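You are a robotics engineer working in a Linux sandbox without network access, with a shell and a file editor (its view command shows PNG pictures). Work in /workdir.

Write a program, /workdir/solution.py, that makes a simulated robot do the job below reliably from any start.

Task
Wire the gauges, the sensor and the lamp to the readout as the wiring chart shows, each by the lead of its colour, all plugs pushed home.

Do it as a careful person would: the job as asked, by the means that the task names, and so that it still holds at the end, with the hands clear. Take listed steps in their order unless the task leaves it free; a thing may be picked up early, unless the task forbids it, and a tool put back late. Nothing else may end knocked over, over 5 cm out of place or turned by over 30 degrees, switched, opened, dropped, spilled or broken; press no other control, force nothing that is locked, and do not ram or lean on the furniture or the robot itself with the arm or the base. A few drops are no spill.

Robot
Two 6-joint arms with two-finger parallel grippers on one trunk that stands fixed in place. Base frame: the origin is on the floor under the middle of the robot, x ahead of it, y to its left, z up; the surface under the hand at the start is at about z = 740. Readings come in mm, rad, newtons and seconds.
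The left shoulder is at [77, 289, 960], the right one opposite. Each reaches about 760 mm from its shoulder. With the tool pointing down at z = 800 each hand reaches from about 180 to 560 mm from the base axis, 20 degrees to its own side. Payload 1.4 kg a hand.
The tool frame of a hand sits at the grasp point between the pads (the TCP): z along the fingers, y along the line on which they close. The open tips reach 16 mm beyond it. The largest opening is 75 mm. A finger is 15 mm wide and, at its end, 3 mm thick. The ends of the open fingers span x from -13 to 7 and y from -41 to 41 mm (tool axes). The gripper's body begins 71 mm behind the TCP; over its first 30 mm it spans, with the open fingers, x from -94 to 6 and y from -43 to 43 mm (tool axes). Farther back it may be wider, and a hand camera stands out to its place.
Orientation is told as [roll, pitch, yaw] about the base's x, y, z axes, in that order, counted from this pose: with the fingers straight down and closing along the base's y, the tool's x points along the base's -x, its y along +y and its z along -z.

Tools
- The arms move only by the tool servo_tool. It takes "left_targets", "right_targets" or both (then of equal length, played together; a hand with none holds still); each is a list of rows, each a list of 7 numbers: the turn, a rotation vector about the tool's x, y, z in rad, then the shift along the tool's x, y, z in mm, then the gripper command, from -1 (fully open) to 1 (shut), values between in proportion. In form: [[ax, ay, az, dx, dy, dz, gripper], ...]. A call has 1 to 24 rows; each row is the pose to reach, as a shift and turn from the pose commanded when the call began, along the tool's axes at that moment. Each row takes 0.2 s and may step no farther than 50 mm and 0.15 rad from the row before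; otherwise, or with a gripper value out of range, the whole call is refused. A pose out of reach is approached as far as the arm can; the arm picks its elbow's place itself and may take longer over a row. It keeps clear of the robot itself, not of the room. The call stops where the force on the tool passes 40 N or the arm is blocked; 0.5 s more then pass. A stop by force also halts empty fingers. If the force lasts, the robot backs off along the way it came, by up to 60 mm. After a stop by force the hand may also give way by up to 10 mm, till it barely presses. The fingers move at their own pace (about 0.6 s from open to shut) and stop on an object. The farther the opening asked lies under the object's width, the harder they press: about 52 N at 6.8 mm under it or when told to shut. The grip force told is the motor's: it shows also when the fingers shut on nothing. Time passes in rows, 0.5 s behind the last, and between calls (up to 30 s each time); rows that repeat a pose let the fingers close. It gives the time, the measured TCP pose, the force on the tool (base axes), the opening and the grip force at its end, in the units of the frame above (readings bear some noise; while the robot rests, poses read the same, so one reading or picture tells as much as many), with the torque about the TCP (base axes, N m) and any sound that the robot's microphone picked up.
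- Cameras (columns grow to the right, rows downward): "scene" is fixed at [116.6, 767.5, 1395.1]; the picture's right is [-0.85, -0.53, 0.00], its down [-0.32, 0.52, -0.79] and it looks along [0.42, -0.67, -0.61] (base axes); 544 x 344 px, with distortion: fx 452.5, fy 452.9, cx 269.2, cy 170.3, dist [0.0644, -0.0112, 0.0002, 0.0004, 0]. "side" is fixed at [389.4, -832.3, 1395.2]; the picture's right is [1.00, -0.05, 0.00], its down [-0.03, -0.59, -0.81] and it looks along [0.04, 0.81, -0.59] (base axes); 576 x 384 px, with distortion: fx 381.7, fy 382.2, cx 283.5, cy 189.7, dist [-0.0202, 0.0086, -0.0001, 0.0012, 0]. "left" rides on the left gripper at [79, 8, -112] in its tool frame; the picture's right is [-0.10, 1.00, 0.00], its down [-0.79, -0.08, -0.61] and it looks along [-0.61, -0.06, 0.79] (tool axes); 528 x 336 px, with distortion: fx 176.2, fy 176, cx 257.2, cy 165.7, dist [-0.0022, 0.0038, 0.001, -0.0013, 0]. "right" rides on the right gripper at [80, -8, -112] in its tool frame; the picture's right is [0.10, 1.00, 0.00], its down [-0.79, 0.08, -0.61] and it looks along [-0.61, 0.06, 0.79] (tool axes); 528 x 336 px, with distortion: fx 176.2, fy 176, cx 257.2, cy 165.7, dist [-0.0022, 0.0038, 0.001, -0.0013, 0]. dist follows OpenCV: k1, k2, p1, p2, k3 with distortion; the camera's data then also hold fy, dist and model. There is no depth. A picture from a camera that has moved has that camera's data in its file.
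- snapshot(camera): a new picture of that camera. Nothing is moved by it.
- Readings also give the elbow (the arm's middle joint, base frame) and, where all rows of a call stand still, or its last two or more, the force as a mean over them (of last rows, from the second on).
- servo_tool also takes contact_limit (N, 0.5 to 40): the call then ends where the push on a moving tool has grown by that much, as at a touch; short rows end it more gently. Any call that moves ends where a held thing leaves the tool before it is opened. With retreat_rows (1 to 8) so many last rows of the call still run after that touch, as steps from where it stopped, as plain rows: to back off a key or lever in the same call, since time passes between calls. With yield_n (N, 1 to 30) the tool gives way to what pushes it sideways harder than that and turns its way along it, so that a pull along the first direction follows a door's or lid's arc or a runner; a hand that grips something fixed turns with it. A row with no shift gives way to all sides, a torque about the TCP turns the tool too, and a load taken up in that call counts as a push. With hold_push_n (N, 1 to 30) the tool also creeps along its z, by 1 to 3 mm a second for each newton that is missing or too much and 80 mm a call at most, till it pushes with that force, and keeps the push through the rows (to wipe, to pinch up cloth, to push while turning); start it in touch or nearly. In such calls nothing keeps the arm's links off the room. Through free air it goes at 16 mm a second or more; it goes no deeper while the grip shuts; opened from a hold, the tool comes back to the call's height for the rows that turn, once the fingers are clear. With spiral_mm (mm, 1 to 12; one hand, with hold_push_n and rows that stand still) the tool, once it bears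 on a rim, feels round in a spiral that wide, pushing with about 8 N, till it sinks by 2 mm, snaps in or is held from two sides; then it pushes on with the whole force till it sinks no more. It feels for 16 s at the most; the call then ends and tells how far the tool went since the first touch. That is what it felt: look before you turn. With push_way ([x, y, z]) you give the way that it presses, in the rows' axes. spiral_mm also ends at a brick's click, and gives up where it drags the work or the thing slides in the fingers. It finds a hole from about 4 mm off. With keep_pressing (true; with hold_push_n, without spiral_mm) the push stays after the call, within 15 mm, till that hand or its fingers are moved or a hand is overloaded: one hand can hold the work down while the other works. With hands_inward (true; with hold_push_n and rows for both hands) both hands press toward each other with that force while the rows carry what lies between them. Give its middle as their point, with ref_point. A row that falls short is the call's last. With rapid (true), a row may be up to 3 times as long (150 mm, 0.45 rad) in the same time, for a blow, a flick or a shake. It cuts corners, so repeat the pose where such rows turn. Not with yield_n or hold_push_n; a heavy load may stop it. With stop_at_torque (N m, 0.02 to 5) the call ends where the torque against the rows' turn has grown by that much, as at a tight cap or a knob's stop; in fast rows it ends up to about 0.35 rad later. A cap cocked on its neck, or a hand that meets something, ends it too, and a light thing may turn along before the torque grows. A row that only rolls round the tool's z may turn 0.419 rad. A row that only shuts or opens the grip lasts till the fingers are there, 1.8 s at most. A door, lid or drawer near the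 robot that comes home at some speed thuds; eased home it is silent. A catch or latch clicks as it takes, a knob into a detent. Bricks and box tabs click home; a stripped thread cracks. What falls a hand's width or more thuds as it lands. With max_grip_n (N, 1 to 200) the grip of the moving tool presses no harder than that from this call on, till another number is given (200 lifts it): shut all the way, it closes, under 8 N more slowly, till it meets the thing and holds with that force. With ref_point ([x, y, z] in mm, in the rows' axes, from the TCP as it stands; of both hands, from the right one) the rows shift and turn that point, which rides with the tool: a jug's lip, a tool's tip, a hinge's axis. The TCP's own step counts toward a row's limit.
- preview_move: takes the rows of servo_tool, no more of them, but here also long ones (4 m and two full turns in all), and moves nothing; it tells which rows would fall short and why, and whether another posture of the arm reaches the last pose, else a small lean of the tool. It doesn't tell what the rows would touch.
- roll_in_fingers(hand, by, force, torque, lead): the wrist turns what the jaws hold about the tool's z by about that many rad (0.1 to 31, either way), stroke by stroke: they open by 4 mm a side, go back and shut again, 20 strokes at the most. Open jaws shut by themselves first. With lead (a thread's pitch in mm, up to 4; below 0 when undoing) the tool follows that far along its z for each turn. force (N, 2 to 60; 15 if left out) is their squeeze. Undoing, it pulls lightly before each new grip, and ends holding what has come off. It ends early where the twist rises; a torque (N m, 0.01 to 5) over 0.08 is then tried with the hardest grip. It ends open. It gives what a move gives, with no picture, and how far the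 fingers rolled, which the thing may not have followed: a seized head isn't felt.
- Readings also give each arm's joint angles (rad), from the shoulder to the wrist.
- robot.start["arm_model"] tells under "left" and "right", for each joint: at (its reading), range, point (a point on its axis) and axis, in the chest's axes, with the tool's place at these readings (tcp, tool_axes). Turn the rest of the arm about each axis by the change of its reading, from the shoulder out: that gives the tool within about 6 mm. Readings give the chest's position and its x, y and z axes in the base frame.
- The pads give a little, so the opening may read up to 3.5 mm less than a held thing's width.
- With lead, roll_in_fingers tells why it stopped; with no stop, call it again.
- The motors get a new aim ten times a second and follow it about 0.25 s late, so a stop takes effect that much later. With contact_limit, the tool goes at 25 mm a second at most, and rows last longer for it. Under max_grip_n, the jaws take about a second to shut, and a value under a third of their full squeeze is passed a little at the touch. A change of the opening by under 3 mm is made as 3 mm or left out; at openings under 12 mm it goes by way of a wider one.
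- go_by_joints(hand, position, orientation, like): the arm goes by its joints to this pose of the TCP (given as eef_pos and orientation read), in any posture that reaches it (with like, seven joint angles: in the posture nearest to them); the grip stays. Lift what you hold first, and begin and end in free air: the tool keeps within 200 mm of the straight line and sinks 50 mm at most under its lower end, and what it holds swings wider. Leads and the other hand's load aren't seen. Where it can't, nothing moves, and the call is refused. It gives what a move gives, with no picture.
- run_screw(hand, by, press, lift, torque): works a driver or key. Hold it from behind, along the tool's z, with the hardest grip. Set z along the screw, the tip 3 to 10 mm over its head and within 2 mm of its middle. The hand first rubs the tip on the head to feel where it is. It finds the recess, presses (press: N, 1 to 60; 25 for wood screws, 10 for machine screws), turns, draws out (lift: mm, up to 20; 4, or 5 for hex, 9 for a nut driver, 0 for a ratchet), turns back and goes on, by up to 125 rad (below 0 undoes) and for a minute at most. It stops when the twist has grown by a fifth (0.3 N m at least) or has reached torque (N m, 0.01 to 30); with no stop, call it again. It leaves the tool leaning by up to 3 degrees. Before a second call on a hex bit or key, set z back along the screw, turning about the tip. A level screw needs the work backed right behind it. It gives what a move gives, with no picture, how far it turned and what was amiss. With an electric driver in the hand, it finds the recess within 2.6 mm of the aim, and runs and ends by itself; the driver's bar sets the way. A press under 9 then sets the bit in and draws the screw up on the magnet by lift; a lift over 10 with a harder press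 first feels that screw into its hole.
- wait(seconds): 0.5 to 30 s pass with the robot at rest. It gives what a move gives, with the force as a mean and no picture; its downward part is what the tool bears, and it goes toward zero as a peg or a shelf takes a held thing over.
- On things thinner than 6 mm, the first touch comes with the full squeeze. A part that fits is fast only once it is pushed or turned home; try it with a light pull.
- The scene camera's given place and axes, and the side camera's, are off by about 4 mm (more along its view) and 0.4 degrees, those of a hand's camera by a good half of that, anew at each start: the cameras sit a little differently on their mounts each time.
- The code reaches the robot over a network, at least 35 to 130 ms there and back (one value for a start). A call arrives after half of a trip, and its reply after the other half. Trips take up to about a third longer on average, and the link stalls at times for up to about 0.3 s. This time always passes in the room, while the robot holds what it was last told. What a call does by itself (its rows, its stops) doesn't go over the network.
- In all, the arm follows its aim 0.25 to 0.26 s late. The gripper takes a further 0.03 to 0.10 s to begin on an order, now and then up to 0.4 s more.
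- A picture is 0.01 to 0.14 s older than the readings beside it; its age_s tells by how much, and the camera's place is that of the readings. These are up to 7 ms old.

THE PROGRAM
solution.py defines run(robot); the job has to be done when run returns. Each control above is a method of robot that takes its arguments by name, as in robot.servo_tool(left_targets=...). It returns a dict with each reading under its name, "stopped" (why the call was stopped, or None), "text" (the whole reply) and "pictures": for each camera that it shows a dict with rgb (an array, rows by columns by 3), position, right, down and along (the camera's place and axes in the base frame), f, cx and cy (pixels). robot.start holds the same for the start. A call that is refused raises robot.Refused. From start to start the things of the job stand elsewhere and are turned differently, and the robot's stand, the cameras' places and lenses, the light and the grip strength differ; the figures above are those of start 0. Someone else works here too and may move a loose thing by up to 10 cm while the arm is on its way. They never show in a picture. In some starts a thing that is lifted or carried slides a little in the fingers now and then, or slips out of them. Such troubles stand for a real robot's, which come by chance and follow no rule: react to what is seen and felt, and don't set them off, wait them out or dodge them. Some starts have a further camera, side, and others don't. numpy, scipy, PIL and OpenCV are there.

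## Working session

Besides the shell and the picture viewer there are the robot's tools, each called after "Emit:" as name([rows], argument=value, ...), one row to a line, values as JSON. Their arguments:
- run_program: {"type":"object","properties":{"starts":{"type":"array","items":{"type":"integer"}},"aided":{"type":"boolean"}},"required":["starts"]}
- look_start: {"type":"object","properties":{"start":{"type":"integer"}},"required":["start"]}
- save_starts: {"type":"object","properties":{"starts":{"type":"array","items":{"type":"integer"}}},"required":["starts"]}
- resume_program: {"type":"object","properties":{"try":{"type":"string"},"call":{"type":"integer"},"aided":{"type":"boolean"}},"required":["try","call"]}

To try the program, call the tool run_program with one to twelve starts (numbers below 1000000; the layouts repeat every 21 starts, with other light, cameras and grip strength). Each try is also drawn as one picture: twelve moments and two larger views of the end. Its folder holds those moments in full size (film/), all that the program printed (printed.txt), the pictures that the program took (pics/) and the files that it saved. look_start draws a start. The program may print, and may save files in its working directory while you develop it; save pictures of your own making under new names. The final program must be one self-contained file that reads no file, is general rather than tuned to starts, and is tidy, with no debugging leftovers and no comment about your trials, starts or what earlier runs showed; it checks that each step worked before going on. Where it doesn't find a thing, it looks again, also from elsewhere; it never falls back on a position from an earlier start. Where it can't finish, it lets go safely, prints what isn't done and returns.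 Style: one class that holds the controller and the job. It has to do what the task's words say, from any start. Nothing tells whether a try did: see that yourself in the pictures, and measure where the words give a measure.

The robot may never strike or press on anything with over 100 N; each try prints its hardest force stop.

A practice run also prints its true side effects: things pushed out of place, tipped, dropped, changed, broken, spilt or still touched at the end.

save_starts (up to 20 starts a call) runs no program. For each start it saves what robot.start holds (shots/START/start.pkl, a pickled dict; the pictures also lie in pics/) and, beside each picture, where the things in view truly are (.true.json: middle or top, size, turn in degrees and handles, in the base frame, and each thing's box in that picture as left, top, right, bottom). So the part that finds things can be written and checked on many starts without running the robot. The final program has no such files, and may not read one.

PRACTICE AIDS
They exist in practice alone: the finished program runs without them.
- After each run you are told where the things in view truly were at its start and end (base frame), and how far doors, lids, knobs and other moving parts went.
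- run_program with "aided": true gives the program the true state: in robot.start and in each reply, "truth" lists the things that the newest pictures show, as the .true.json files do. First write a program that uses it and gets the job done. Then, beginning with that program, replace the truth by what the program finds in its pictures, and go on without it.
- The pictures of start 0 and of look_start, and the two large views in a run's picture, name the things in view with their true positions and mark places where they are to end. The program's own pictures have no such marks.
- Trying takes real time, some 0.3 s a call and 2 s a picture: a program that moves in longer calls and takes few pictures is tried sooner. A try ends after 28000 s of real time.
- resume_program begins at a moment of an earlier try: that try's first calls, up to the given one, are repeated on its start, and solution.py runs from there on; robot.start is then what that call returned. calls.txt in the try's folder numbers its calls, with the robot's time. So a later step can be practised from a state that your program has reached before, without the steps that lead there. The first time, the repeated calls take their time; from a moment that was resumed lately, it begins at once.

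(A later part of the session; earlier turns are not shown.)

```bash
cd /workdir && cat src/30_job*
```

```text
# ---------------------------------------------------------------- the robot and its job

class Wiring:
    """The controller and the job.

    The arms' readings are some millimetres and degrees off.  Every picture of the bench from a
    hand's camera gives a fix on that error, and all goals are true poses in the bench frame.
    """

    def __init__(self, robot):
        self.robot, self.reading = robot, robot.start
        start, pictures = robot.start, robot.start["pictures"]
        self.fixed_cameras = [name for name in pictures if name not in HANDS]
        self.to_bench = inverse(locate_bench([View.of(pictures[c]) for c in self.fixed_cameras]))
        chest = self.to_bench @ pose(np.transpose(start["chest axes"]), start["chest position"])
        self.chain = {hand: Chain.of(start["arm_model"][hand], chest) for hand in HANDS}
        self.aim = {hand: self.read(hand) for hand in HANDS}
        self.opening = dict.fromkeys(HANDS, FULL_OPENING)
        self.fixes = {hand: [] for hand in HANDS}
        self.error_model = dict.fromkeys(HANDS)
        self.mounting = {hand: find_mounting([self.in_tool_frame(hand, pictures[hand])])
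                         for hand in HANDS}
        self.held = dict.fromkeys(HANDS)        # the plug's pose in the tool frame
        self.seated = {}                        # socket: colour
        self.maps = {}                          # colour: where on the table it was seen
        self.colour = None                      # of the lead in work
        self.target = None                      # the socket in work
        self.tether = None                      # where that lead leaves its seated plug
        self.loose = []                         # its plugs that lie on the table
        self.leeway = 0                         # how far from home a plug may seem to be
        self.heard = set()

    # ------------------------------------------------------------ where the hands are

    def read(self, hand):
        rotation = Rotation.from_euler("xyz", self.reading[f"{hand}_orientation"]).as_matrix()
        return self.to_bench @ pose(rotation * (-1, 1, -1), self.reading[f"{hand}_eef_pos"])

    def angles(self, hand):
        return np.array(self.reading[f"{hand}_joint angles"])[JOINTS]

    def width(self, hand):
        return self.reading[f"{hand}_gripper_width"]

    def error_causes(self, hand, angles):
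        """How offsets of the joints, the tool and the bench move the tool, each scaled to its size."""
        tool, jacobian = self.chain[hand].jacobian(angles)
        bench = np.eye(6)
        bench[:3, 3:] = np.cross(np.eye(3), tool[:3, 3]).T
        return np.hstack([jacobian * np.radians([0.5, 0.5, 0.7, 2, 2, 2]),
                          np.kron(np.eye(2), tool[:3, :3]) * sizes(3, 1.5),
                          bench * sizes((10, 10, 2), (0.2, 0.2, 1.5))])

    @staticmethod
    def error_link(first, second):
        """The covariance between the errors in two postures, each given as (angles, causes)."""
        distance = np.sum((first[0] - second[0]) ** 2)
        local = np.exp(-distance / 0.8) + 0.2 * np.exp(-distance / 0.03)
        return first[1] @ second[1].T + local * spread(1.5, 0.5)

    def add_fix(self, hand, error, covariance):
        angles, fixes = self.angles(hand), self.fixes[hand]
        for fix in fixes:
            fix[2] += spread(0.4, 0.1) * np.exp(-np.sum((fix[0][0] - angles) ** 2))
        fixes.append([(angles, self.error_causes(hand, angles)), error, covariance])
        del fixes[:-50]
        links = np.block([[self.error_link(a[0], b[0]) + a[2] * (a is b) for b in fixes]
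                          for a in fixes])
        self.error_model[hand] = np.linalg.inv(links)

    def error(self, hand, angles):
        """The nudge from the read pose to the true one in a posture, and its covariance."""
        posture, fixes = (angles, self.error_causes(hand, angles)), self.fixes[hand]
        covariance = self.error_link(posture, posture)
        if not fixes:
            return np.zeros(6), covariance
        links = np.hstack([self.error_link(posture, fix[0]) for fix in fixes])
        gain = links @ self.error_model[hand]
        return gain @ np.concatenate([fix[1] for fix in fixes]), covariance - gain @ links.T

    def where(self, hand):
        return nudge(self.read(hand), self.error(hand, self.angles(hand))[0])

    def posture_for(self, hand, goal):
        """The pose to be read and the joint angles that truly put the tool at the goal, or None."""
        chain = self.chain[hand]
        angles = chain.solve(goal)
        for _ in range(2):
            if angles is None:
                return None
            read = nudge(goal, -self.error(hand, angles)[0])
            angles = chain.solve(read, angles)
        return None if angles is None else (read, angles)

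    def reach(self, hand, goal):
        posture = self.posture_for(hand, goal)
        if posture is None:
            raise Trouble(f"the {hand} hand cannot reach its goal")
        return posture

    def spheres(self, hand):
        spheres = self.chain[hand].spheres(self.angles(hand), self.width(hand))
        spheres[:, :3] = carry(self.where(hand) @ inverse(self.read(hand)), spheres[:, :3])
        return spheres

    # ------------------------------------------------------------ looking

    def in_tool_frame(self, hand, picture):
        return View.of(picture).moved(inverse(self.read(hand)) @ self.to_bench)

    def look(self, hand):
        """A view from the hand's camera, set right by the bench wherever that shows."""
        return self.place(hand, self.robot.snapshot(camera=hand)["pictures"][hand])

    def place(self, hand, picture):
        tool = self.where(hand)
        view = self.in_tool_frame(hand, picture).moved(tool @ shift(self.mounting[hand]))
        for other in HANDS:
            view.block(self.spheres(other))
        for corners in hand_hulls(self.width(hand)):
            view.cover(carry(tool, corners))
        if self.held[hand] is not None:
            view.block([(*carry(tool @ self.held[hand], (0, 0, z)), 13) for z in (-30, -15, 0, 15)])
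        doubt = self.error(hand, self.angles(hand))[1] + spread(1.5, 0.5)
        correction, covariance, backing = register(view, tool[:3, 3], doubt)
        if backing >= 15:
            self.add_fix(hand, difference(correction @ tool, self.read(hand)), 2 * covariance)
            view = view.moved(self.where(hand) @ inverse(tool))
        view.block([(*carry(socket_frame(name), (0, 0, z)), 11) for name in self.seated for z in (-9, -23)])
        return view

    # ------------------------------------------------------------ moving

    def servo(self, hand, poses, pressing=False, **options):
        """Play poses, as they are to be read; tells whether all were played.

        In free air the poses count from where the tool is, so its lag does not add up.
        """
        for first in range(0, len(poses), 24):
            rows = [twist_of(inverse(self.aim[hand]) @ goal)[[3, 4, 5, 0, 1, 2]].tolist()
                    + [1 - 2 * self.opening[hand] / FULL_OPENING] for goal in poses[first:first + 24]]
            try:
                self.reading = self.robot.servo_tool(**{f"{hand}_targets": rows}, **options)
            except self.robot.Refused as refusal:
                raise Trouble(f"a move was refused ({refusal})") from refusal
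            text = self.reading["text"]
            self.heard.update(sound for sound in ("snap", "pop") if sound in text.partition("heard")[2])
            halted = self.reading["stopped"] or "out of reach" in text
            self.aim[hand] = self.read(hand) if halted else poses[first + len(rows) - 1]
            if self.held[hand] is not None and self.width(hand) < THINNEST:
                self.held[hand] = None
                raise Trouble(f"the {self.colour} lead has slipped out")
            if halted:
                return False
        if not pressing:
            self.aim[hand] = self.read(hand)
        return True

    def glide(self, hand, *goals, step=20, **options):
        """Move straight through true poses."""
        poses = [self.aim[hand]]
        for goal in goals:
            poses += between(poses[-1], self.reach(hand, goal)[0], step, 0.1)
        return self.servo(hand, poses[1:], **options)

    def grip(self, hand, opening, force=200):
        self.opening[hand] = opening
        self.servo(hand, [self.aim[hand]] * 2, pressing=True, max_grip_n=force)

    def obstacles(self):
        boxes = [*HOUSINGS.values(), *FITTINGS, CHART_ROOM]
        for name, (length, half) in product(self.seated, ((32, 8), (46, 3))):
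            x, y, z = SOCKETS[name]
            boxes.append((x - length, x, y - half, y + half, z + half) if name in DEVICE_SOCKETS
                         else (x - half, x + half, y - half, y + half, z + length))
        low, high = box_limits(boxes)
        shelf = carry(self.to_bench, np.reshape(SHELF, (3, 2)).T)
        return np.vstack([low, shelf[0]]), np.vstack([high, shelf[1]])

    def clearance(self, hand, angles, opening, held=None):
        """How far the arm in this posture, with what it holds, keeps off everything that stands."""
        chain = self.chain[hand]
        read = chain.links(angles)[0]
        tool = nudge(read, self.error(hand, angles)[0])
        spheres = chain.spheres(angles, opening)
        spheres[:, :3] = carry(tool @ inverse(read), spheres[:, :3])
        over_table = (spheres[:, 2] - spheres[:, 3])[spheres[:, 3] > 7].min()
        if held is not None:
            plug = carry(tool @ held, [(0, 0, -9), (0, 0, 9), (0, 0, 26)])
            spheres = np.vstack([spheres, np.c_[plug, (9, 9, 3)]])
        return min(over_table, (box_distance(spheres[:, :3], *self.obstacles()) - spheres[:, 3]).min())

    def room(self, hand, goals, opening):
        """The least clearance (mm) or joint slack (degrees) at these poses; -1 if out of reach."""
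        least = np.inf
        for goal in goals:
            posture = self.posture_for(hand, goal)
            if posture is None:
                return -1
            least = min(least, self.chain[hand].slack(posture[1]),
                        self.clearance(hand, posture[1], opening))
            if least < 0:
                break
        return least

    def spare_lead(self, tool, held):
        """How much farther the tool could take a held lead from its seated end."""
        if self.tether is None:
            return np.inf
        tail = tool[:3, 3] - 40 * (tool @ held)[:3, 2]
        return LEAD_SPAN - np.linalg.norm(held[:3, 3]) - np.linalg.norm(tail - self.tether)

    def travel(self, hand, goal, via=()):
        """Rise, swing over by way of those poses `via` that are in reach, and come down to the goal."""
        chain, here, held = self.chain[hand], self.where(hand), self.held[hand]
        opening = self.opening[hand] if held is None else 16
        best = (-np.inf, None, None)
        for height, back in ((100, 0), (100, 40), (150, 0), (150, 60), (70, 30), (230, 0), (230, 60),
                             (250, 130)):
            raised = [shift(*back * unit(chain.points[0, :2] - p[:2, 3]), max(0, height - p[2, 3])) @ p
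                      for p in (here, *via, goal)]
            stops = [self.posture_for(hand, p) for p in (*raised, goal)]
            if any(stops[k] is None for k in (0, -2, -1)):
                continue
            over = [stops[0][1]]
            for _, angles in filter(None, stops[1:-1]):
                over += list(np.linspace(over[-1], angles,
                                         2 + int(np.abs(angles - over[-1]).max() / 0.1)))[1:]
            ends = [chain.solve(p, stop[1])
                    for stop, end in ((stops[0], self.read(hand)), (stops[-2], stops[-1][0]))
                    for p in between(stop[0], end, 20, 1)[:-1]]
            if any(angles is None for angles in ends):
                continue
            way = [chain.links(angles)[0] for angles in over]
            room = min([self.clearance(hand, angles, opening, held) - 15 for angles in over]
                       + [self.clearance(hand, angles, opening) for angles in ends])
            if held is not None and self.tether is not None:
                spare = [self.spare_lead(p, held) for p in (self.read(hand), stops[-1][0], *way)]
                room = min(room, min(spare) - min(0, min(spare[:2]) - 15))
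            if room > best[0]:
                best = (room, way, stops)
            if room > 0:
                break
        room, way, stops = best
        if room < -12:
            raise Trouble(f"the {hand} hand finds no free way")
        poses = [self.aim[hand]]
        for waypoint in (stops[0][0], *way[1:-1], stops[-2][0], stops[-1][0]):
            poses += between(poses[-1], waypoint, 35, 0.14)
        if not self.servo(hand, poses[1:]):
            raise Trouble(f"the {hand} hand was stopped on its way")

    def bring(self, hand, goal):
        """Carry a lead to the goal, round the instruments so that it hooks on none of them."""
        here, side = self.where(hand), SIDE[hand]
        x, y = here[:2, 3]
        via = []
        if self.tether is not None:
            return self.travel(hand, goal)
        if x > DEVICE_SOCKETS["lamp"][0]:
            y = side * max(side * y, OUTSIDE)
            via.append(shift(0, y - here[1, 3], 0) @ here)
        if x > LANE:
            via.append(pose(goal[:3, :3], (LANE, y, 0)))
        if goal[0, 3] > LANE and abs(goal[1, 3]) < OUTSIDE - 50:
            via.append(pose(goal[:3, :3], (LANE, goal[1, 3], 0)))
        self.travel(hand, goal, via)

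    def bear(self, hand, goals, point, force):
        """Command true poses, and as much more as the soft arm gives to a push at the point."""
        chain, poses = self.chain[hand], [self.aim[hand]]
        for goal in goals:
            angles = self.reach(hand, goal)[1]
            torques = chain.jacobian(angles)[1].T @ np.r_[force, np.cross(point - goal[:3, 3], force)]
            poses += between(poses[-1], chain.links(angles + (1 + FLEX) * torques / STIFFNESS)[0], 20, 0.1)
        return self.servo(hand, poses[1:], pressing=True)

    # ------------------------------------------------------------ finding the leads

    def chart_table(self, view):
        """Enter what the view shows of the table into the maps of the leads."""
        grid, pixels, seen = table_map(view, LEAD_RADIUS, MAP_STEP)
        seen &= np.linalg.norm(grid - view.eye, axis=-1) < 3.2 * view.eye[2]
        for colour in PIN_LENGTH:
            marks = sample(likeness(view.rgb, colour).astype(np.float32), pixels) * seen
            if colour == "black":
                marks *= long_marks(marks > 0.3, 50 / MAP_STEP)
            self.maps[colour] = np.where(seen, marks, self.maps[colour])

    def gaps(self, unknown, plugs=()):
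        """A map of the distance to the other leads and to these plugs.

        `unknown` tells whether what was not seen counts as taken.
< truncated lines 294-379 >
...    raise Trouble(f"the {self.colour} lead is not where it was")
            tool = self.grasp_pose(spot, *way)
            self.glide(hand, shift(0, 0, height) @ tool, step=10)
        for height in range(4, -17, -3):
            self.glide(hand, shift(0, 0, height) @ tool, pressing=True)
            if self.where(hand)[2, 3] - tool[2, 3] > height + 2.2:
                break
        self.grip(hand, 0)
        if not THINNEST < self.width(hand) < 7:
            raise Trouble(f"the fingers missed the {self.colour} lead")
        ahead = lying_plug(*tool[:2, 3], heading_of(tool) - 180 * (abs(way[1]) > 90))
        self.held[hand] = squared(inverse(tool) @ ahead
                                  @ shift(0, 0, apart(plug, spot)))
        self.glide(hand, shift(0, 0, 20) @ tool)

    def plan_rest(self, hand):
        """The tool's pose to lay the held plug in a free place, where it can be taken from behind."""
        gaps, held, side = self.gaps(1, self.loose), self.held[hand], SIDE[hand]
        now, shoulder = self.where(hand), self.chain[hand].points[0]
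        flip = 180 * (pin_angle(held) > 45)
        slope = np.radians(0 if flip else max(0, pin_angle(held) + 42))
        laid = (shift(min(0, 5 - 30 * np.sin(slope)), 0, 0) @ turn([0, slope, 0])
                @ turn([0, 0, np.radians(flip)]) @ inverse(held))
        options = []
        for x, y, roll in product(range(-40, 141, 20), range(160, 461, 20), range(-90, 91, 15)):
            place = np.array([x, side * y])
            plug = lying_plug(*place, bearing(place - shoulder[:2]) + roll)
            tool = plug @ laid
            free = at_places(gaps, carry(plug, [(0, 0, z) for z in (-40, -20, 0, 20)]))
            ahead, bend = carry(plug, [(0, 0, 50), (0, 0, -150)])
            cost = (4 * max(0, 32 - free[1:].min()) + max(0, 15 - free[0])
                    + 0.3 * abs(wrap(heading_of(tool) - heading_of(now)))
                    + 0.15 * np.linalg.norm((x, y) - REST)
                    + 0.5 * max(0, abs(wrap(side * heading_of(plug) - 15)) - 20)
                    + 1.5 * max(0, 50 - box_distance(ahead, *box_limits(HOUSINGS.values())))
                    + max(0, TABLE[0] + 20 - bend[0]) + 3 * max(0, 45 - self.spare_lead(tool, held)))
            if abs(wrap(roll + flip)) <= 105:
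                options.append((cost, plug))
        for _, plug in sorted(options, key=lambda option: option[0])[:400]:
            tools = (self.grasp_pose(plug, 15 if flip else 40, 0), plug @ laid)
            if self.room(hand, [*tools, *(shift(0, 0, 90) @ tool for tool in tools)], 60) > 8:
                return plug @ laid
        raise Trouble(f"there is no place to lay the {self.colour} plug")

    def put_down(self, hand):
        tool = self.plan_rest(hand)
        self.bring(hand, shift(0, 0, 30) @ tool)
        self.look(hand)
        self.glide(hand, shift(0, 0, 1) @ tool, step=10)
        self.let_go(hand, GRASP_OPENING)
        self.glide(hand, shift(0, 0, 40) @ tool)

    def let_go(self, hand, opening):
        self.held[hand] = None
        self.grip(hand, opening)

    def options(self, hand):
        """What can be done with the loose plugs, the best first, as (ready, action, arguments).

        A lead keeps its bend.  It is first taken by the plug from which it bends outward, so that
        the other one comes to lie on the open table.
        """
        gaps, marks = self.gaps(0), np.nan_to_num(self.maps[self.colour])
        fit = FOR_DEVICE if self.target in DEVICE_SOCKETS else FOR_READOUT
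        leads = [(plug, trace_cable(marks, plug)) for plug in self.loose]
        inward = [self.tether is None and SIDE[hand] * bend_of(plug, spots + self.loose) < 0
                  for plug, spots in leads]
        for wrong in (False, True):
            chosen = [lead for lead, flag in zip(leads, inward) if flag == wrong]
            for ways, (plug, _) in product((fit, FROM_BEHIND, FROM_AHEAD), chosen):
                way = self.plan_grasp(hand, plug, ways)
                if way:
                    yield ways is fit and not wrong, self.pick, (plug, way)
            for margin, (plug, spots) in product((10, 2), chosen):
                for spot in spots:
                    way = (at_places(gaps, spot[:3, 3]) > 12
                           and self.plan_grasp(hand, spot, CABLE_WAYS, margin))
                    if way:
                        yield False, self.pinch, (plug, spot, way)
                        break

    def fetch(self, hand, failures):
        """Take a loose plug from behind, or else lay it better; tells which was done.

        After failures, it looks from elsewhere and passes over the options that seemed best.
        """
        for _ in self.survey(hand, failures // 2):
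            ready, *_ = next(self.options(hand), [False])
            if ready or len(self.loose) >= (2 if self.tether is None else 1):
                break
        skip = (failures + 1) // 3
        options = list(islice(self.options(hand), skip + 1))
        if not options:
            raise Trouble(f"no {self.colour} plug is found within reach")
        ready, action, arguments = options[skip % len(options)]
        self.loose = [plug for plug in self.loose if plug is not arguments[0]]
        action(hand, *arguments)
        if not ready:
            self.put_down(hand)
        return ready

    # ------------------------------------------------------------ plugging in

    def check_held(self, hand):
        """Measure the plug's pose in the fingers anew; gives the line of sight to it."""
        view = self.look(hand).moved(inverse(self.where(hand)))
        if not self.holds_plug(hand):
            raise Trouble(f"the {self.colour} plug has slipped out")
        held, clear = find_held(view, self.colour, self.held[hand], self.width(hand))
        if clear > 2:
            self.held[hand] = held
        return unit((held[:3, 3] - view.eye) * (1, 0, 1))

    def room_to_plug(self, hand, socket):
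        tools = [socket @ shift(0, 0, z) @ inverse(self.held[hand]) for z in (-16, -55)]
        return np.clip(self.room(hand, tools, RELEASE_OPENING), -1, 10)

    def plan_socket(self, hand, name):
        """The socket's frame, turned about its axis and leant a little to give the arm room."""
        headings = np.arange(-195, 111, 5) if name in READOUT_SOCKETS else np.zeros(1)
        for lean in (0, 3, -3):
            frames = [turn([0, 0, np.radians(SIDE[hand] * heading)]) @ pose(socket_frame(name)[:3, :3])
                      for heading in headings]
            frames = [shift(SOCKETS[name]) @ frame @ turn([0, np.radians(lean), 0]) for frame in frames]
            rooms = np.array([self.room_to_plug(hand, frame) for frame in frames])
            rating = rooms + np.convolve(rooms, np.ones(5) / 5)[2:-2] - 9 * (headings < -90)
            if rooms.max() > ROOM_TO_PLUG:
                return frames[np.argmax(np.where(rooms > ROOM_TO_PLUG, rating, -np.inf))]
        raise Trouble(f"there is no room for the {hand} hand at socket {name}")

    def pin_goal(self, hand, socket, place):
        """The tool's pose that has the pin's tip at a place in the socket's frame."""
        return socket @ shift(place) @ inverse(self.held[hand] @ pin_tip(self.colour))

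    def pin_place(self, hand, socket):
        tool = nudge(self.where(hand), FLEX * difference(self.read(hand), self.aim[hand]))
        return (inverse(socket) @ tool @ self.held[hand] @ pin_tip(self.colour))[:3, 3]

    def press(self, hand, socket, spot, force, rocking=0):
        """Push the pin on at a spot, rocking it round the socket's mouth; gives its depth."""
        depth = max(self.pin_place(hand, socket)[2], -1) + 1.2 * np.sign(force + 0.1)
        around = np.linspace(0, 2 * np.pi, 6, endpoint=False) if rocking else []
        leans = [(rocking * np.cos(a), rocking * np.sin(a), 0) for a in around] + [(0, 0, 0)]
        self.bear(hand, [self.pin_goal(hand, socket @ turn(lean), (*spot, depth)) for lean in leans],
                  socket[:3, 3], force * socket[:3, 2])
        return self.pin_place(hand, socket)[2]

    def probe(self, hand, socket, spot):
        """How deep the pin goes at this spot under a light push."""
        for depth in (-8, -4):
            self.glide(hand, self.pin_goal(hand, socket, (*spot, depth)))
        for force in (0, 2):
            depth = self.press(hand, socket, spot, force)
        for _ in range(8):
            before, depth = depth, self.press(hand, socket, spot, 4)
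            if depth < before + 0.7:
                break
        return self.press(hand, socket, spot, 6)

    def back_off(self, hand, socket, depth):
        """Take the push off the pin and draw it back to this depth."""
        place = (*self.pin_place(hand, socket)[:2], depth)
        self.bear(hand, [self.pin_goal(hand, socket, place)], socket[:3, 3], np.zeros(3))

    def approach(self, hand, socket):
        """Bring the pin before the socket; at the readout, so that the slack stays behind."""
        goal = self.pin_goal(hand, socket, (0, 0, -30))
        offsets = (55, 40, 25) if self.target in READOUT_SOCKETS else ()
        for start in (shift(x, 0, 0) @ goal for x in offsets):
            if self.room(hand, [start, *between(start, goal, 20, 1)], 16) > 8:
                self.bring(hand, start)
                return self.glide(hand, goal)
        return self.bring(hand, goal)

    def line_up(self, hand, socket):
        """See where the plug sits in the fingers, and feel how far off the housing's face is.

        Tells whether both agree and leave the hand room.
        """
        self.check_held(hand)
        self.glide(hand, self.pin_goal(hand, socket, (0, 0, -14)))
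        sight = self.check_held(hand)
        short = self.probe(hand, socket, BESIDE)
        self.back_off(hand, socket, min(short, 8) - 6)
        if abs(short) > 9:
            return False
        self.held[hand] = squared(shift(-short * sight / (sight @ self.held[hand][:3, 2]))
                                  @ self.held[hand])
        return self.room_to_plug(hand, socket) > 0.5

    def push_home(self, hand, socket, spot):
        """Push harder and harder while the pin goes in; gives the depth that it keeps."""
        for force in PUSHES:
            depth = self.press(hand, socket, spot, force, ROCKING)
            if "snap" in self.heard or self.reading["stopped"] or not 1.5 + force / 20 < depth < 22:
                break
        if "snap" in self.heard:
            self.press(hand, socket, spot, 20, ROCKING / 2)
            self.press(hand, socket, spot, 6, ROCKING / 2)
        return self.press(hand, socket, spot, 0)

    def draw_out(self, hand, socket, spot):
        for force in (2, 5, *PUSHES):
            if self.press(hand, socket, spot, -force, ROCKING) < 0:
                break
        self.heard.clear()

    def sweep(self, hand, socket):
        """Wipe cables from round a socket of the readout over its edge, with the pin."""
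        down = shift(0, 8 * SIDE[hand], 0) @ self.pin_goal(hand, socket, (0, 0, 0))
        for end in (24, 18, 12):
            stroke = [shift(x, 0, z) @ down for x, z in ((-22, 20), (-22, 0), (end, 0), (end, 30))]
            if self.room(hand, stroke, 16) > 0:
                self.glide(hand, *stroke, step=6)
                break

    def seat(self, hand, socket):
        """Feel for the socket and push the plug in; tells whether it is home, else it is out again.

        A plug that snaps but springs back has a cable under it.
        """
        for spot in SEARCH:
            if self.probe(hand, socket, spot) > 1.2:
                spot = self.pin_place(hand, socket)[:2]
                self.heard.discard("snap")
                depth = self.push_home(hand, socket, spot)
                if "snap" in self.heard and depth > PIN_LENGTH[self.colour] - self.leeway:
                    return True
                if "snap" in self.heard or depth > 4:
                    self.leeway += 0.5
                    self.draw_out(hand, socket, spot)
                    self.back_off(hand, socket, -20)
                    if self.target in READOUT_SOCKETS:
                        self.sweep(hand, socket)
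                    break
            self.back_off(hand, socket, -6)
        return False

    def insert(self, hand):
        """Put the held plug into the socket in work and let go."""
        for _ in range(3):
            socket = self.plan_socket(hand, self.target)
            self.approach(hand, socket)
            if self.line_up(hand, socket) and self.seat(hand, socket):
                break
            self.glide(hand, self.pin_goal(hand, socket, (0, 0, -30)))
        else:
            raise Trouble(f"the {self.colour} plug did not go home")
        self.let_go(hand, RELEASE_OPENING)
        self.seated[self.target] = self.colour
        self.glide(hand, shift(0, 0, 15) @ self.where(hand) @ shift(0, 0, -30))

    # ------------------------------------------------------------ the job

    def connect(self, hand):
        """Put a loose plug of the lead in work into the socket in work."""
        failures, self.leeway, self.loose = 0, 2, []
        for _ in range(ATTEMPTS):
            try:
                if self.fetch(hand, failures):
                    return self.insert(hand)
                failures, self.loose = 0, []
            except Trouble as trouble:
                print(f"Trying again: {trouble}.")
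                failures = 0 if self.held[hand] is not None else failures + 1
                self.recover(hand)
                self.loose = trouble.plugs

    def recover(self, hand):
        """Lay down whatever the hand still holds, and lift the hand clear."""
        with suppress(Trouble):
            if self.held[hand] is not None:
                self.put_down(hand)
        if self.opening[hand] == 0:
            self.let_go(hand, GRASP_OPENING)

    def park(self, hand):
        self.opening[hand] = GRASP_OPENING
        for _ in range(3):
            with suppress(Trouble):
                return self.travel(hand, tool_pose((-60, SIDE[hand] * 420, 200), SIDE[hand] * 10))
            with suppress(Trouble):
                self.glide(hand, shift(0, 0, 30) @ self.where(hand))

    def wire_lead(self, hand, colour, *ends):
        self.colour = colour
        for self.target, other in (ends, ends[::-1]):
            self.tether = carry(socket_frame(other), (0, 0, -44)) if other in self.seated else None
            if self.target not in self.seated and (other in self.seated or other in READOUT_SOCKETS):
                self.connect(hand)

    def wire(self):
        for hand in HANDS:
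            self.look(hand)
            self.park(hand)
        for hand in HANDS:
            for lead in WIRING[hand]:
                self.wire_lead(hand, *lead)
            self.park(hand)
        empty = [name for name in SOCKETS if name not in self.seated]
        print(f"Not done: no plug is in at {', '.join(empty)}." if empty else "All plugs are home.")
```

```bash
cd /workdir && sed -n 285,385p src/30_job.py
```

```text
            marks = sample(likeness(view.rgb, colour).astype(np.float32), pixels) * seen
            if colour == "black":
                marks *= long_marks(marks > 0.3, 50 / MAP_STEP)
            self.maps[colour] = np.where(seen, marks, self.maps[colour])

    def gaps(self, unknown, plugs=()):
        """A map of the distance to the other leads and to these plugs.

        `unknown` tells whether what was not seen counts as taken.
        """
        others = np.max([marks for colour, marks in self.maps.items() if colour != self.colour], 0)
        free = np.uint8(np.nan_to_num(others, nan=unknown) < 0.35)
        for plug in plugs:
            cv2.line(free, *map_places(carry(plug, [(0, 0, 22), (0, 0, -70)])).astype(int).tolist(), 0, 6)
        return MAP_STEP * cv2.distanceTransform(free, cv2.DIST_L2, 3)

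    def survey(self, hand, first):
        """Look over the hand's side of the table for loose plugs, pausing after each look."""
        self.maps = {name: np.full(MAP_SHAPE, np.nan, np.float32) for name in PIN_LENGTH}
        for x, y, z, heading, tilt in np.roll(VIEWPOINTS, -first, 0):
            goal = tool_pose((x, SIDE[hand] * y, z), SIDE[hand] * heading, tilt)
            if self.room(hand, [goal], GRASP_OPENING) < 5:
                continue
            self.opening[hand] = GRASP_OPENING
            self.travel(hand, goal)
            view = self.look(hand)
            self.chart_table(view)
            for _, plug in find_plugs(view, self.colour):
                if all(apart(plug, other) > 20 for other in self.loose):
                    self.loose.append(plug)
            yield

    # ------------------------------------------------------------ taking a plug

    @staticmethod
    def grasp_pose(plug, tilt, yaw):
        """The tool's pose on a lying plug; with no yaw, the camera is on the side of the lead."""
        tool = tool_pose((0, 0, 0), heading_of(plug) + yaw, tilt)
        across = carry(plug, (0, 0, -6)) - carry(tool, GRIP_POINT)
        return shift(*across[:2], plug[2, 3] - 6 - carry(tool, FINGERTIPS)[:, 2].min()) @ tool

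    def plan_grasp(self, hand, plug, ways, margin=3):
        """The first of these ways that has room, or None."""
        for way in ways:
            tool = self.grasp_pose(plug, *way)
            outward = shift(*3 * margin * unit(tool[:2, 3] - self.chain[hand].points[0, :2]), HOVER)
            if (self.room(hand, [tool, shift(0, 0, HOVER) @ tool], GRASP_OPENING) > margin
                    and self.posture_for(hand, outward @ tool)):
                return way
        return None

    def pick(self, hand, plug, way):
        """Come down on a lying plug, looking again on the way, and lift it."""
        colour = self.colour
        self.opening[hand] = GRASP_OPENING
        self.travel(hand, shift(0, 0, HOVER) @ self.grasp_pose(plug, *way))
        view = self.look(hand)
        near = [other for _, other in find_plugs(view, colour, plug[:2, 3], 26)]
        found = [other for other in near if other[:3, 2] @ plug[:3, 2] > 0.8]
        if not found:
            raise Trouble(f"the {colour} plug is not where it was", near)
        guesses = plug_guesses(view, min(found, key=lambda other: apart(plug, other)),
                               self.error(hand, self.angles(hand))[1][2, 2])
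        for height in (30, 17, 0, None):
            for k, (plug, doubt, score) in enumerate(guesses):
                plug, doubt, share = fit_plug(view, colour, plug, doubt + spread(0.6, 1))
                guesses[k] = (plug, doubt, score + share)
            plug = unrolled(max(guesses, key=lambda guess: guess[2])[0])
            if height is None:
                break
            tool = self.grasp_pose(plug, *way)
            if self.room(hand, [tool], GRASP_OPENING) < -1:
                raise Trouble(f"there is no room round the {colour} plug")
            self.glide(hand, shift(0, 0, height) @ tool, step=10)
            view = self.look(hand)
        held = inverse(self.where(hand)) @ plug
        self.grip(hand, 0)
        if not self.holds_plug(hand):
            raise Trouble(f"the fingers missed the {colour} plug")
        self.held[hand] = squared(held)
        self.glide(hand, shift(0, 0, 45) @ tool)

    def holds_plug(self, hand):
        return PLUG_WIDTHS[0] < self.width(hand) < PLUG_WIDTHS[1]

    def pinch(self, hand, plug, spot, way):
        """Take a lead by its cable, at a spot that is given like a lying plug."""
        self.opening[hand] = GRASP_OPENING + 0.3 * abs(wrap(2 * way[1]) / 2)
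        self.travel(hand, shift(0, 0, HOVER) @ self.grasp_pose(spot, *way))
        for height in (25, 10):
            view = self.look(hand)
            tint = likeness(view.rgb, self.colour).astype(np.float32)
            score, spot = find_cable(lambda points: sample(tint, view.project(points)), spot, 16)
            if score < 0.3:
                raise Trouble(f"the {self.colour} lead is not where it was")
            tool = self.grasp_pose(spot, *way)
            self.glide(hand, shift(0, 0, height) @ tool, step=10)
        for height in range(4, -17, -3):
            self.glide(hand, shift(0, 0, height) @ tool, pressing=True)
            if self.where(hand)[2, 3] - tool[2, 3] > height + 2.2:
                break
```

```bash
cd /workdir && cat src/20_plugs.py
```

```text
def on_table(points, margin):
    x0, x1, y0, y1 = TABLE
    x, y = points[..., 0], points[..., 1]
    return (x > x0 + margin) & (x < x1 - margin) & (y > y0 + margin) & (y < y1 - margin)


def on_plane(view, pixels, height):
    rays = view.rays(pixels)
    return view.eye + rays * (height - view.eye[2]) / np.minimum(rays[:, 2:], -1e-3)


def table_map(view, height, step, middle=None, size=None):
    """Points of a level plane over the table, their pixels, and which of them the view sees."""
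    if middle is None:
        bounds = np.reshape(TABLE, (2, 2))
        middle, size = bounds.mean(1), np.ptp(bounds, axis=1) / 2
    xs, ys = (np.arange(-s, s + 0.01, step) + m for s, m in zip(size * np.ones(2), middle))
    grid = np.stack(np.meshgrid(xs, ys, [height]), -1)[:, :, 0]
    pixels = view.project(grid)
    seen = view.sees(pixels) & on_table(grid, 2) & ((grid - view.eye) @ view.frame[:3, 2] > 20)
    low, high = box_limits([*HOUSINGS.values(), *FITTINGS, CHART_ROOM])
    seen[seen] = ~hidden(grid[seen], view.eye, low - 1, high + 1)
    return grid, pixels, seen


def map_places(points):
    """Where these points are in a map of the whole table."""
    return (points[..., :2] - (TABLE[0], TABLE[2])) / MAP_STEP


def at_places(chart, points):
    return sample(chart, map_places(points), outside=0.0)


def long_marks(marks, length):
    """Where the marks join up to at least this length, as a cable does and a plug's sleeve does not."""
    _, labels, boxes, _ = cv2.connectedComponentsWithStats(cv2.dilate(np.uint8(marks), np.ones((3, 3))))
    return (np.hypot(boxes[:, 2], boxes[:, 3]) > length)[labels] & (labels > 0)


def plug_outline(view, plug):
    """The silhouette of a plug's body: points and ways in its frame, pixels, outward normals."""
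    points, ways, outer = box_outline(np.zeros(3), PLUG_HALF, PLUG_ROUNDING,
                                      carry(inverse(plug), view.eye), 3)
    points, ways = points[outer], ways[outer]
    pixels, _, normals = image_normals(view, carry(plug, points), ways @ plug[:3, :3].T)
    normals *= np.sign(((pixels - view.project(plug[:3, 3])) * normals).sum(1))[:, None]
    return points, ways, pixels, normals


def match_plug(view, tint, plugs, reach, step):
    """Which of these plug poses, shifted in the picture, fits best: score, pose and pixel."""
    steps = np.arange(-reach, reach + 0.01, step)
    moves = np.stack(np.meshgrid(steps, steps), -1).reshape(-1, 1, 2)
    best = (-1, None, None)
    for plug in plugs:
        _, _, rim, normals = plug_outline(view, plug)
        middle = view.project(plug[:3, 3])
        inside, outside = (sample(tint, rim + k * normals + moves) for k in (-1.5, 1.5))
        shape = (np.clip(1.6 * (inside - outside), -0.5, 1) * view.sees(rim + moves)).mean(1)
        score = shape * sample(tint, (rim + middle) / 2 + moves).mean(1)
        if score.max() > best[0]:
            best = (score.max(), plug, middle + moves[score.argmax(), 0])
    return best


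def tail_evidence(view, tint, dark, plug):
    """How plainly a dark sleeve and a cable leave the rear of this plug, from 0 to 1."""
    _, _, rim, normals = plug_outline(view, plug)
    hull = cv2.convexHull((rim + 1.5 * normals).astype(np.float32))

    def shown(image, points):
        pixels = view.project(carry(plug, points))
        free = view.sees(pixels) & [cv2.pointPolygonTest(hull, tuple(map(float, p)), False) < 0
                                    for p in pixels]
        return (sample(image, pixels) @ free + 0.3) / (free.sum() + 1)

    sleeve = shown(dark, [(0, y, z) for y in (-2, 0, 2) for z in (-19, -21.5, -24)])
    steps = np.arange(3, 34, 3.0)
    cable = max(shown(tint, np.c_[droop * steps, (slant + bend * steps) * steps, -28 - steps])
                for droop, slant, bend in product((0, 0.15), np.linspace(-0.4, 0.4, 9), (-0.012, 0, 0.012)))
    return 0.4 * sleeve + 0.6 * cable


def find_plugs(view, colour, middle=None, size=None):
    """The plugs of a colour that lie on the table, as (score, pose), the surest first."""
    tint, dark = (likeness(view.rgb, c).astype(np.float32) for c in (colour, "black"))
    grid, pixels, seen = table_map(view, PLUG_HALF[0], 2.0, middle, size)
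    bulk = cv2.blur(sample(tint, pixels) * seen, (7, 7))
    peaks = np.argwhere((bulk > 0.55) & (bulk == cv2.dilate(bulk, np.ones((9, 9)))))
    plugs, tried = [], []
    for row, column in sorted(peaks, key=lambda peak: -bulk[tuple(peak)]):
        place = grid[row, column]
        if len(tried) > 40 or any(np.linalg.norm(place - other) < 12 for other in tried):
            continue
        tried.append(place)
        scale = view.focal[0] / ((place - view.eye) @ view.frame[:3, 2])
        heading = 0
        for turns, reach, step in ((range(0, 180, 15), 14, 2), (range(-9, 10, 3), 3, 0.75)):
            guesses = [lying_plug(*place[:2], heading + angle) for angle in turns]
            score, plug, pixel = match_plug(view, tint, guesses, reach * scale, step * scale)
            place, heading = on_plane(view, pixel, PLUG_HALF[0])[0], heading_of(plug)
            if score < 0.3:
                break
        if score > 0.4 and box_distance(place, *box_limits(HOUSINGS.values())) > 5 and on_table(place, 4):
            ends = [lying_plug(*place[:2], heading + angle) for angle in (0, 180)]
            tails = [tail_evidence(view, tint, dark, plug) for plug in ends]
            plugs.append((0.6 * score + 0.4 * max(tails), ends[np.argmax(tails)]))
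    plugs.sort(key=lambda found: -found[0])
    return [(score, plug) for k, (score, plug) in enumerate(plugs) if score > 0.5
            and all(apart(plug, other) > 17 for _, other in plugs[:k])]


def fit_plug(view, colour, plug, doubt, reach=3):
    """Refine a plug's pose, of covariance `doubt`, on the edges of its body.

    Gives the pose, its covariance and the share of its outline that the picture backs.
    """
    prior = (plug, np.linalg.inv(doubt))
    tint = likeness(view.rgb, colour).astype(np.float32)
    for reach in (reach, reach, 2, 2, 1.5, 1.5):
        points, ways, pixels, outward = plug_outline(view, plug)
        found, normals, strength = find_edges(view, carry(plug, points), ways @ plug[:3, :3].T,
                                              reach)
        drop = sample(tint, found - 2 * outward) - sample(tint, found + 2.5 * outward)
        weights = 3 * ramp(strength, 8, 30) * ramp(drop, 0.1, 0.5)
        plug, error, total = fit_step(view, plug, points, found + 0.2 * outward, normals,
                                      weights, reach / 2, prior)
    return plug, np.linalg.inv(total), np.mean((np.abs(error) < 0.7) & (weights > 0.5))


def plug_guesses(view, plug, unsure):
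    """How a plug that was found on the table may lie, as (pose, covariance, score).

    It lies flat, or its stiff cable holds it up, rolled to any angle.  The table's height is
    known with the variance `unsure`.
    """
    guesses = [(plug, spread((np.sqrt(0.5 + unsure), 3, 3), (5, 2, 2)), 0.25)]
    for roll in (-22, 0, 22, 45):
        rolled = plug @ turn([0, 0, np.radians(roll)])
        sight = np.r_[unit(carry(inverse(rolled), view.eye)), 0, 0, 0]
        guesses.append((rolled @ shift(3 * sight[:3]),
                        spread(2.5, (8, 8, 12)) + 36 * np.outer(sight, sight), 0))
    return guesses


def richness(rgb, colour):
    """How much of this colour each pixel holds; a white gloss does not change it."""
    if colour == "black":
        return -rgb.mean(-1) / 2
    pure = cv2.cvtColor(np.float32([[[HUES[colour], 1, 1]]]), cv2.COLOR_HSV2RGB).ravel()
    return rgb @ unit(pure - pure.mean())


def held_edges(plug, up):
    """The edges of a held plug that run from finger to finger, as its camera sees them from behind.

    Gives points, with the ways that lead off the rear face, for the front of the upper side, the
    rear face's upper edge, its lower edge beside the sleeve, and the sleeve's foot.
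    """
    steps = np.linspace(-1, 1, 21)
    square = np.array([(a, b, 0) for a in steps for b in steps if max(abs(a), abs(b)) == 1])
    core = square * (PLUG_HALF - PLUG_ROUNDING) @ plug[:3, :3].T
    middle, beside = np.linspace(-5, 5, 9), np.array([-6, -5.3, -4.6, 4.6, 5.3, 6])
    edges = []
    for end, out, columns in ((1, up, middle), (-1, up, middle), (-1, -up, beside)):
        aside = columns[:, None] - core[:, 1]
        bulge = np.sqrt(np.maximum(PLUG_ROUNDING ** 2 - aside ** 2, 0))
        last = np.argmax(core @ out + np.where(bulge > 0, bulge, -99), 1)
        points = core[last] + np.outer(bulge[np.arange(len(last)), last], out)
        points[:, 1] = columns
        edges.append((points + carry(plug, (0, 0, end * (PLUG_HALF[2] - PLUG_ROUNDING))), out))
    around = np.linspace(-1, 1, 7)[:, None]
    ring = np.cos(around) * unit(up - plug[:3, 2] * (plug[:3, 2] @ up)) + np.sin(around) * (0, 1, 0)
    return edges + [(carry(plug, (0, 0, -PLUG_HALF[2])) + SLEEVE_RADIUS * ring, -ring)]


def find_held(view, colour, held, width):
    """A held plug's pose, from a view in the tool frame, and how clearly the plug shows.

    The view tells the plug's angle and its place across the line of sight; poses close to `held`
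    are favoured.  The opening of the fingers tells how far the plug is rolled about its pin, but
    not which way.  The upper side, seen at a slant, is glossy and may have lost its colour.
    """
    up = np.cross(unit((held[:3, 3] - view.eye) * (1, 0, 1)), (0, 1, 0))
    steps = np.linspace(-2.5, 2.5, 61)
    moves = np.outer(2.5 * steps, up)[:, None]
    roll = np.radians(np.interp(width, (15.5, 16.5, 17.7, 18.6, 19), (0, 10, 20, 30, 45)))

    def contrast(points, ways, plain=0.0):
        inside, outside = (sample(view.rgb, view.project(points + k * ways + moves),
                                  method=cv2.INTER_CUBIC) for k in (-0.8, 0.8))
        return np.sqrt(np.maximum(richness(inside - outside, colour),
                                  plain * np.linalg.norm(inside - outside, axis=-1))).mean(1)

    best = (-np.inf, held, 0)
    for step, roll in product(steps, {roll, -roll}):
        plug = held @ turn([0, np.radians(8 * step), 0])
        if plug[:3, 2] @ up < 0:
            continue
        (front, _), (crease, _), rear, foot = held_edges(plug @ turn([0, 0, roll]), up)
        clear = contrast(*rear) + (contrast(*foot) if colour != "black" else 0)
        side_shows = ramp(view.project(front[4])[1] - view.project(crease[4])[1], 1, 2.5)
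        runs_on = contrast(front[[2, 6]] + [(0, -8, 0), (0, 8, 0)], up, 0.6)      # as a cable would
        change = steps ** 2 + step ** 2
        scores = (clear + 0.7 * contrast(crease - 0.6 * up, up, 0.6)
                  + side_shows * (contrast(front, up, 0.6) - 0.3 * runs_on - 1.5)
                  - 0.15 * change + 1.2 * np.exp(-change / 0.4))
        k = scores.argmax()
        if scores[k] > best[0]:
            best = (scores[k], shift(moves[k, 0]) @ plug, clear[k])
    return best[1:]


def find_cable(marks_at, spot, reach):
    """The stretch of cable nearest to a spot, and how well it shows; both given like lying plugs."""
    line = np.array([(PLUG_HALF[0] - LEAD_RADIUS, 0, z) for z in range(-10, 11, 2)])
    moves = [(y, angle) for y in np.arange(-reach, reach + 0.1) for angle in range(-30, 31, 10)]
    spots = [lying_plug(*carry(spot, (0, y, 0))[:2], heading_of(spot) + angle) for y, angle in moves]
    scores = marks_at(np.array([carry(other, line) for other in spots])).mean(1)
    best = np.argmax(scores - 0.1 * np.square(np.divide(moves, (reach, 30))).sum(1))
    return scores[best], spots[best]


def trace_cable(marks, plug):
    """Spots on the cable that leaves a lying plug, from a map of its colour."""
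    spots, spot = [], plug @ shift(0, 0, -30)
    for _ in range(12):
        score, spot = find_cable(lambda points: at_places(marks, points), spot @ shift(0, 0, -18), 8)
        if score > 0.3:
            spots.append(spot)
    return spots


def find_mounting(views):
    """How far a hand's camera sits from where it is said to, from views in the tool frame.

    The open fingers are matched as dark wedges before a lighter ground.
    """
    edges = np.vstack([FINGER_EDGES, FINGER_EDGES * (1, -1, 1)])
    points = np.linspace(edges[:, 0], edges[:, 1], 9, axis=1)
    _, _, outward = image_normals(views[0], points, unit(edges[:, 1:] - edges[:, :1]))
    middles = views[0].project(np.repeat([(-2, 39, 5), (-2, -39, 5)], 3, 0))[:, None]
    outward *= np.sign(((views[0].project(points) - middles) * outward).sum(-1, keepdims=True))
    greys = [np.log(view.rgb.mean(2) + 10) for view in views]
    best = np.zeros(3)
    for reach, step in ((11, 1), (1.5, 0.2)):
        steps = np.arange(-reach, reach + 0.01, step)
        moves = best + np.stack(np.meshgrid(steps, steps, steps), -1).reshape(-1, 3)
        pixels = views[0].project(points.reshape(-1, 3) - moves[:, None])
        across = 0.8 * outward.reshape(-1, 2)
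        rise = np.array([sample(grey, pixels + across) - sample(grey, pixels - across)
                         for grey in greys])
        best = moves[np.minimum(rise, 0.4 + 0.3 * rise).mean((0, 2)).argmax()]
    return best
```

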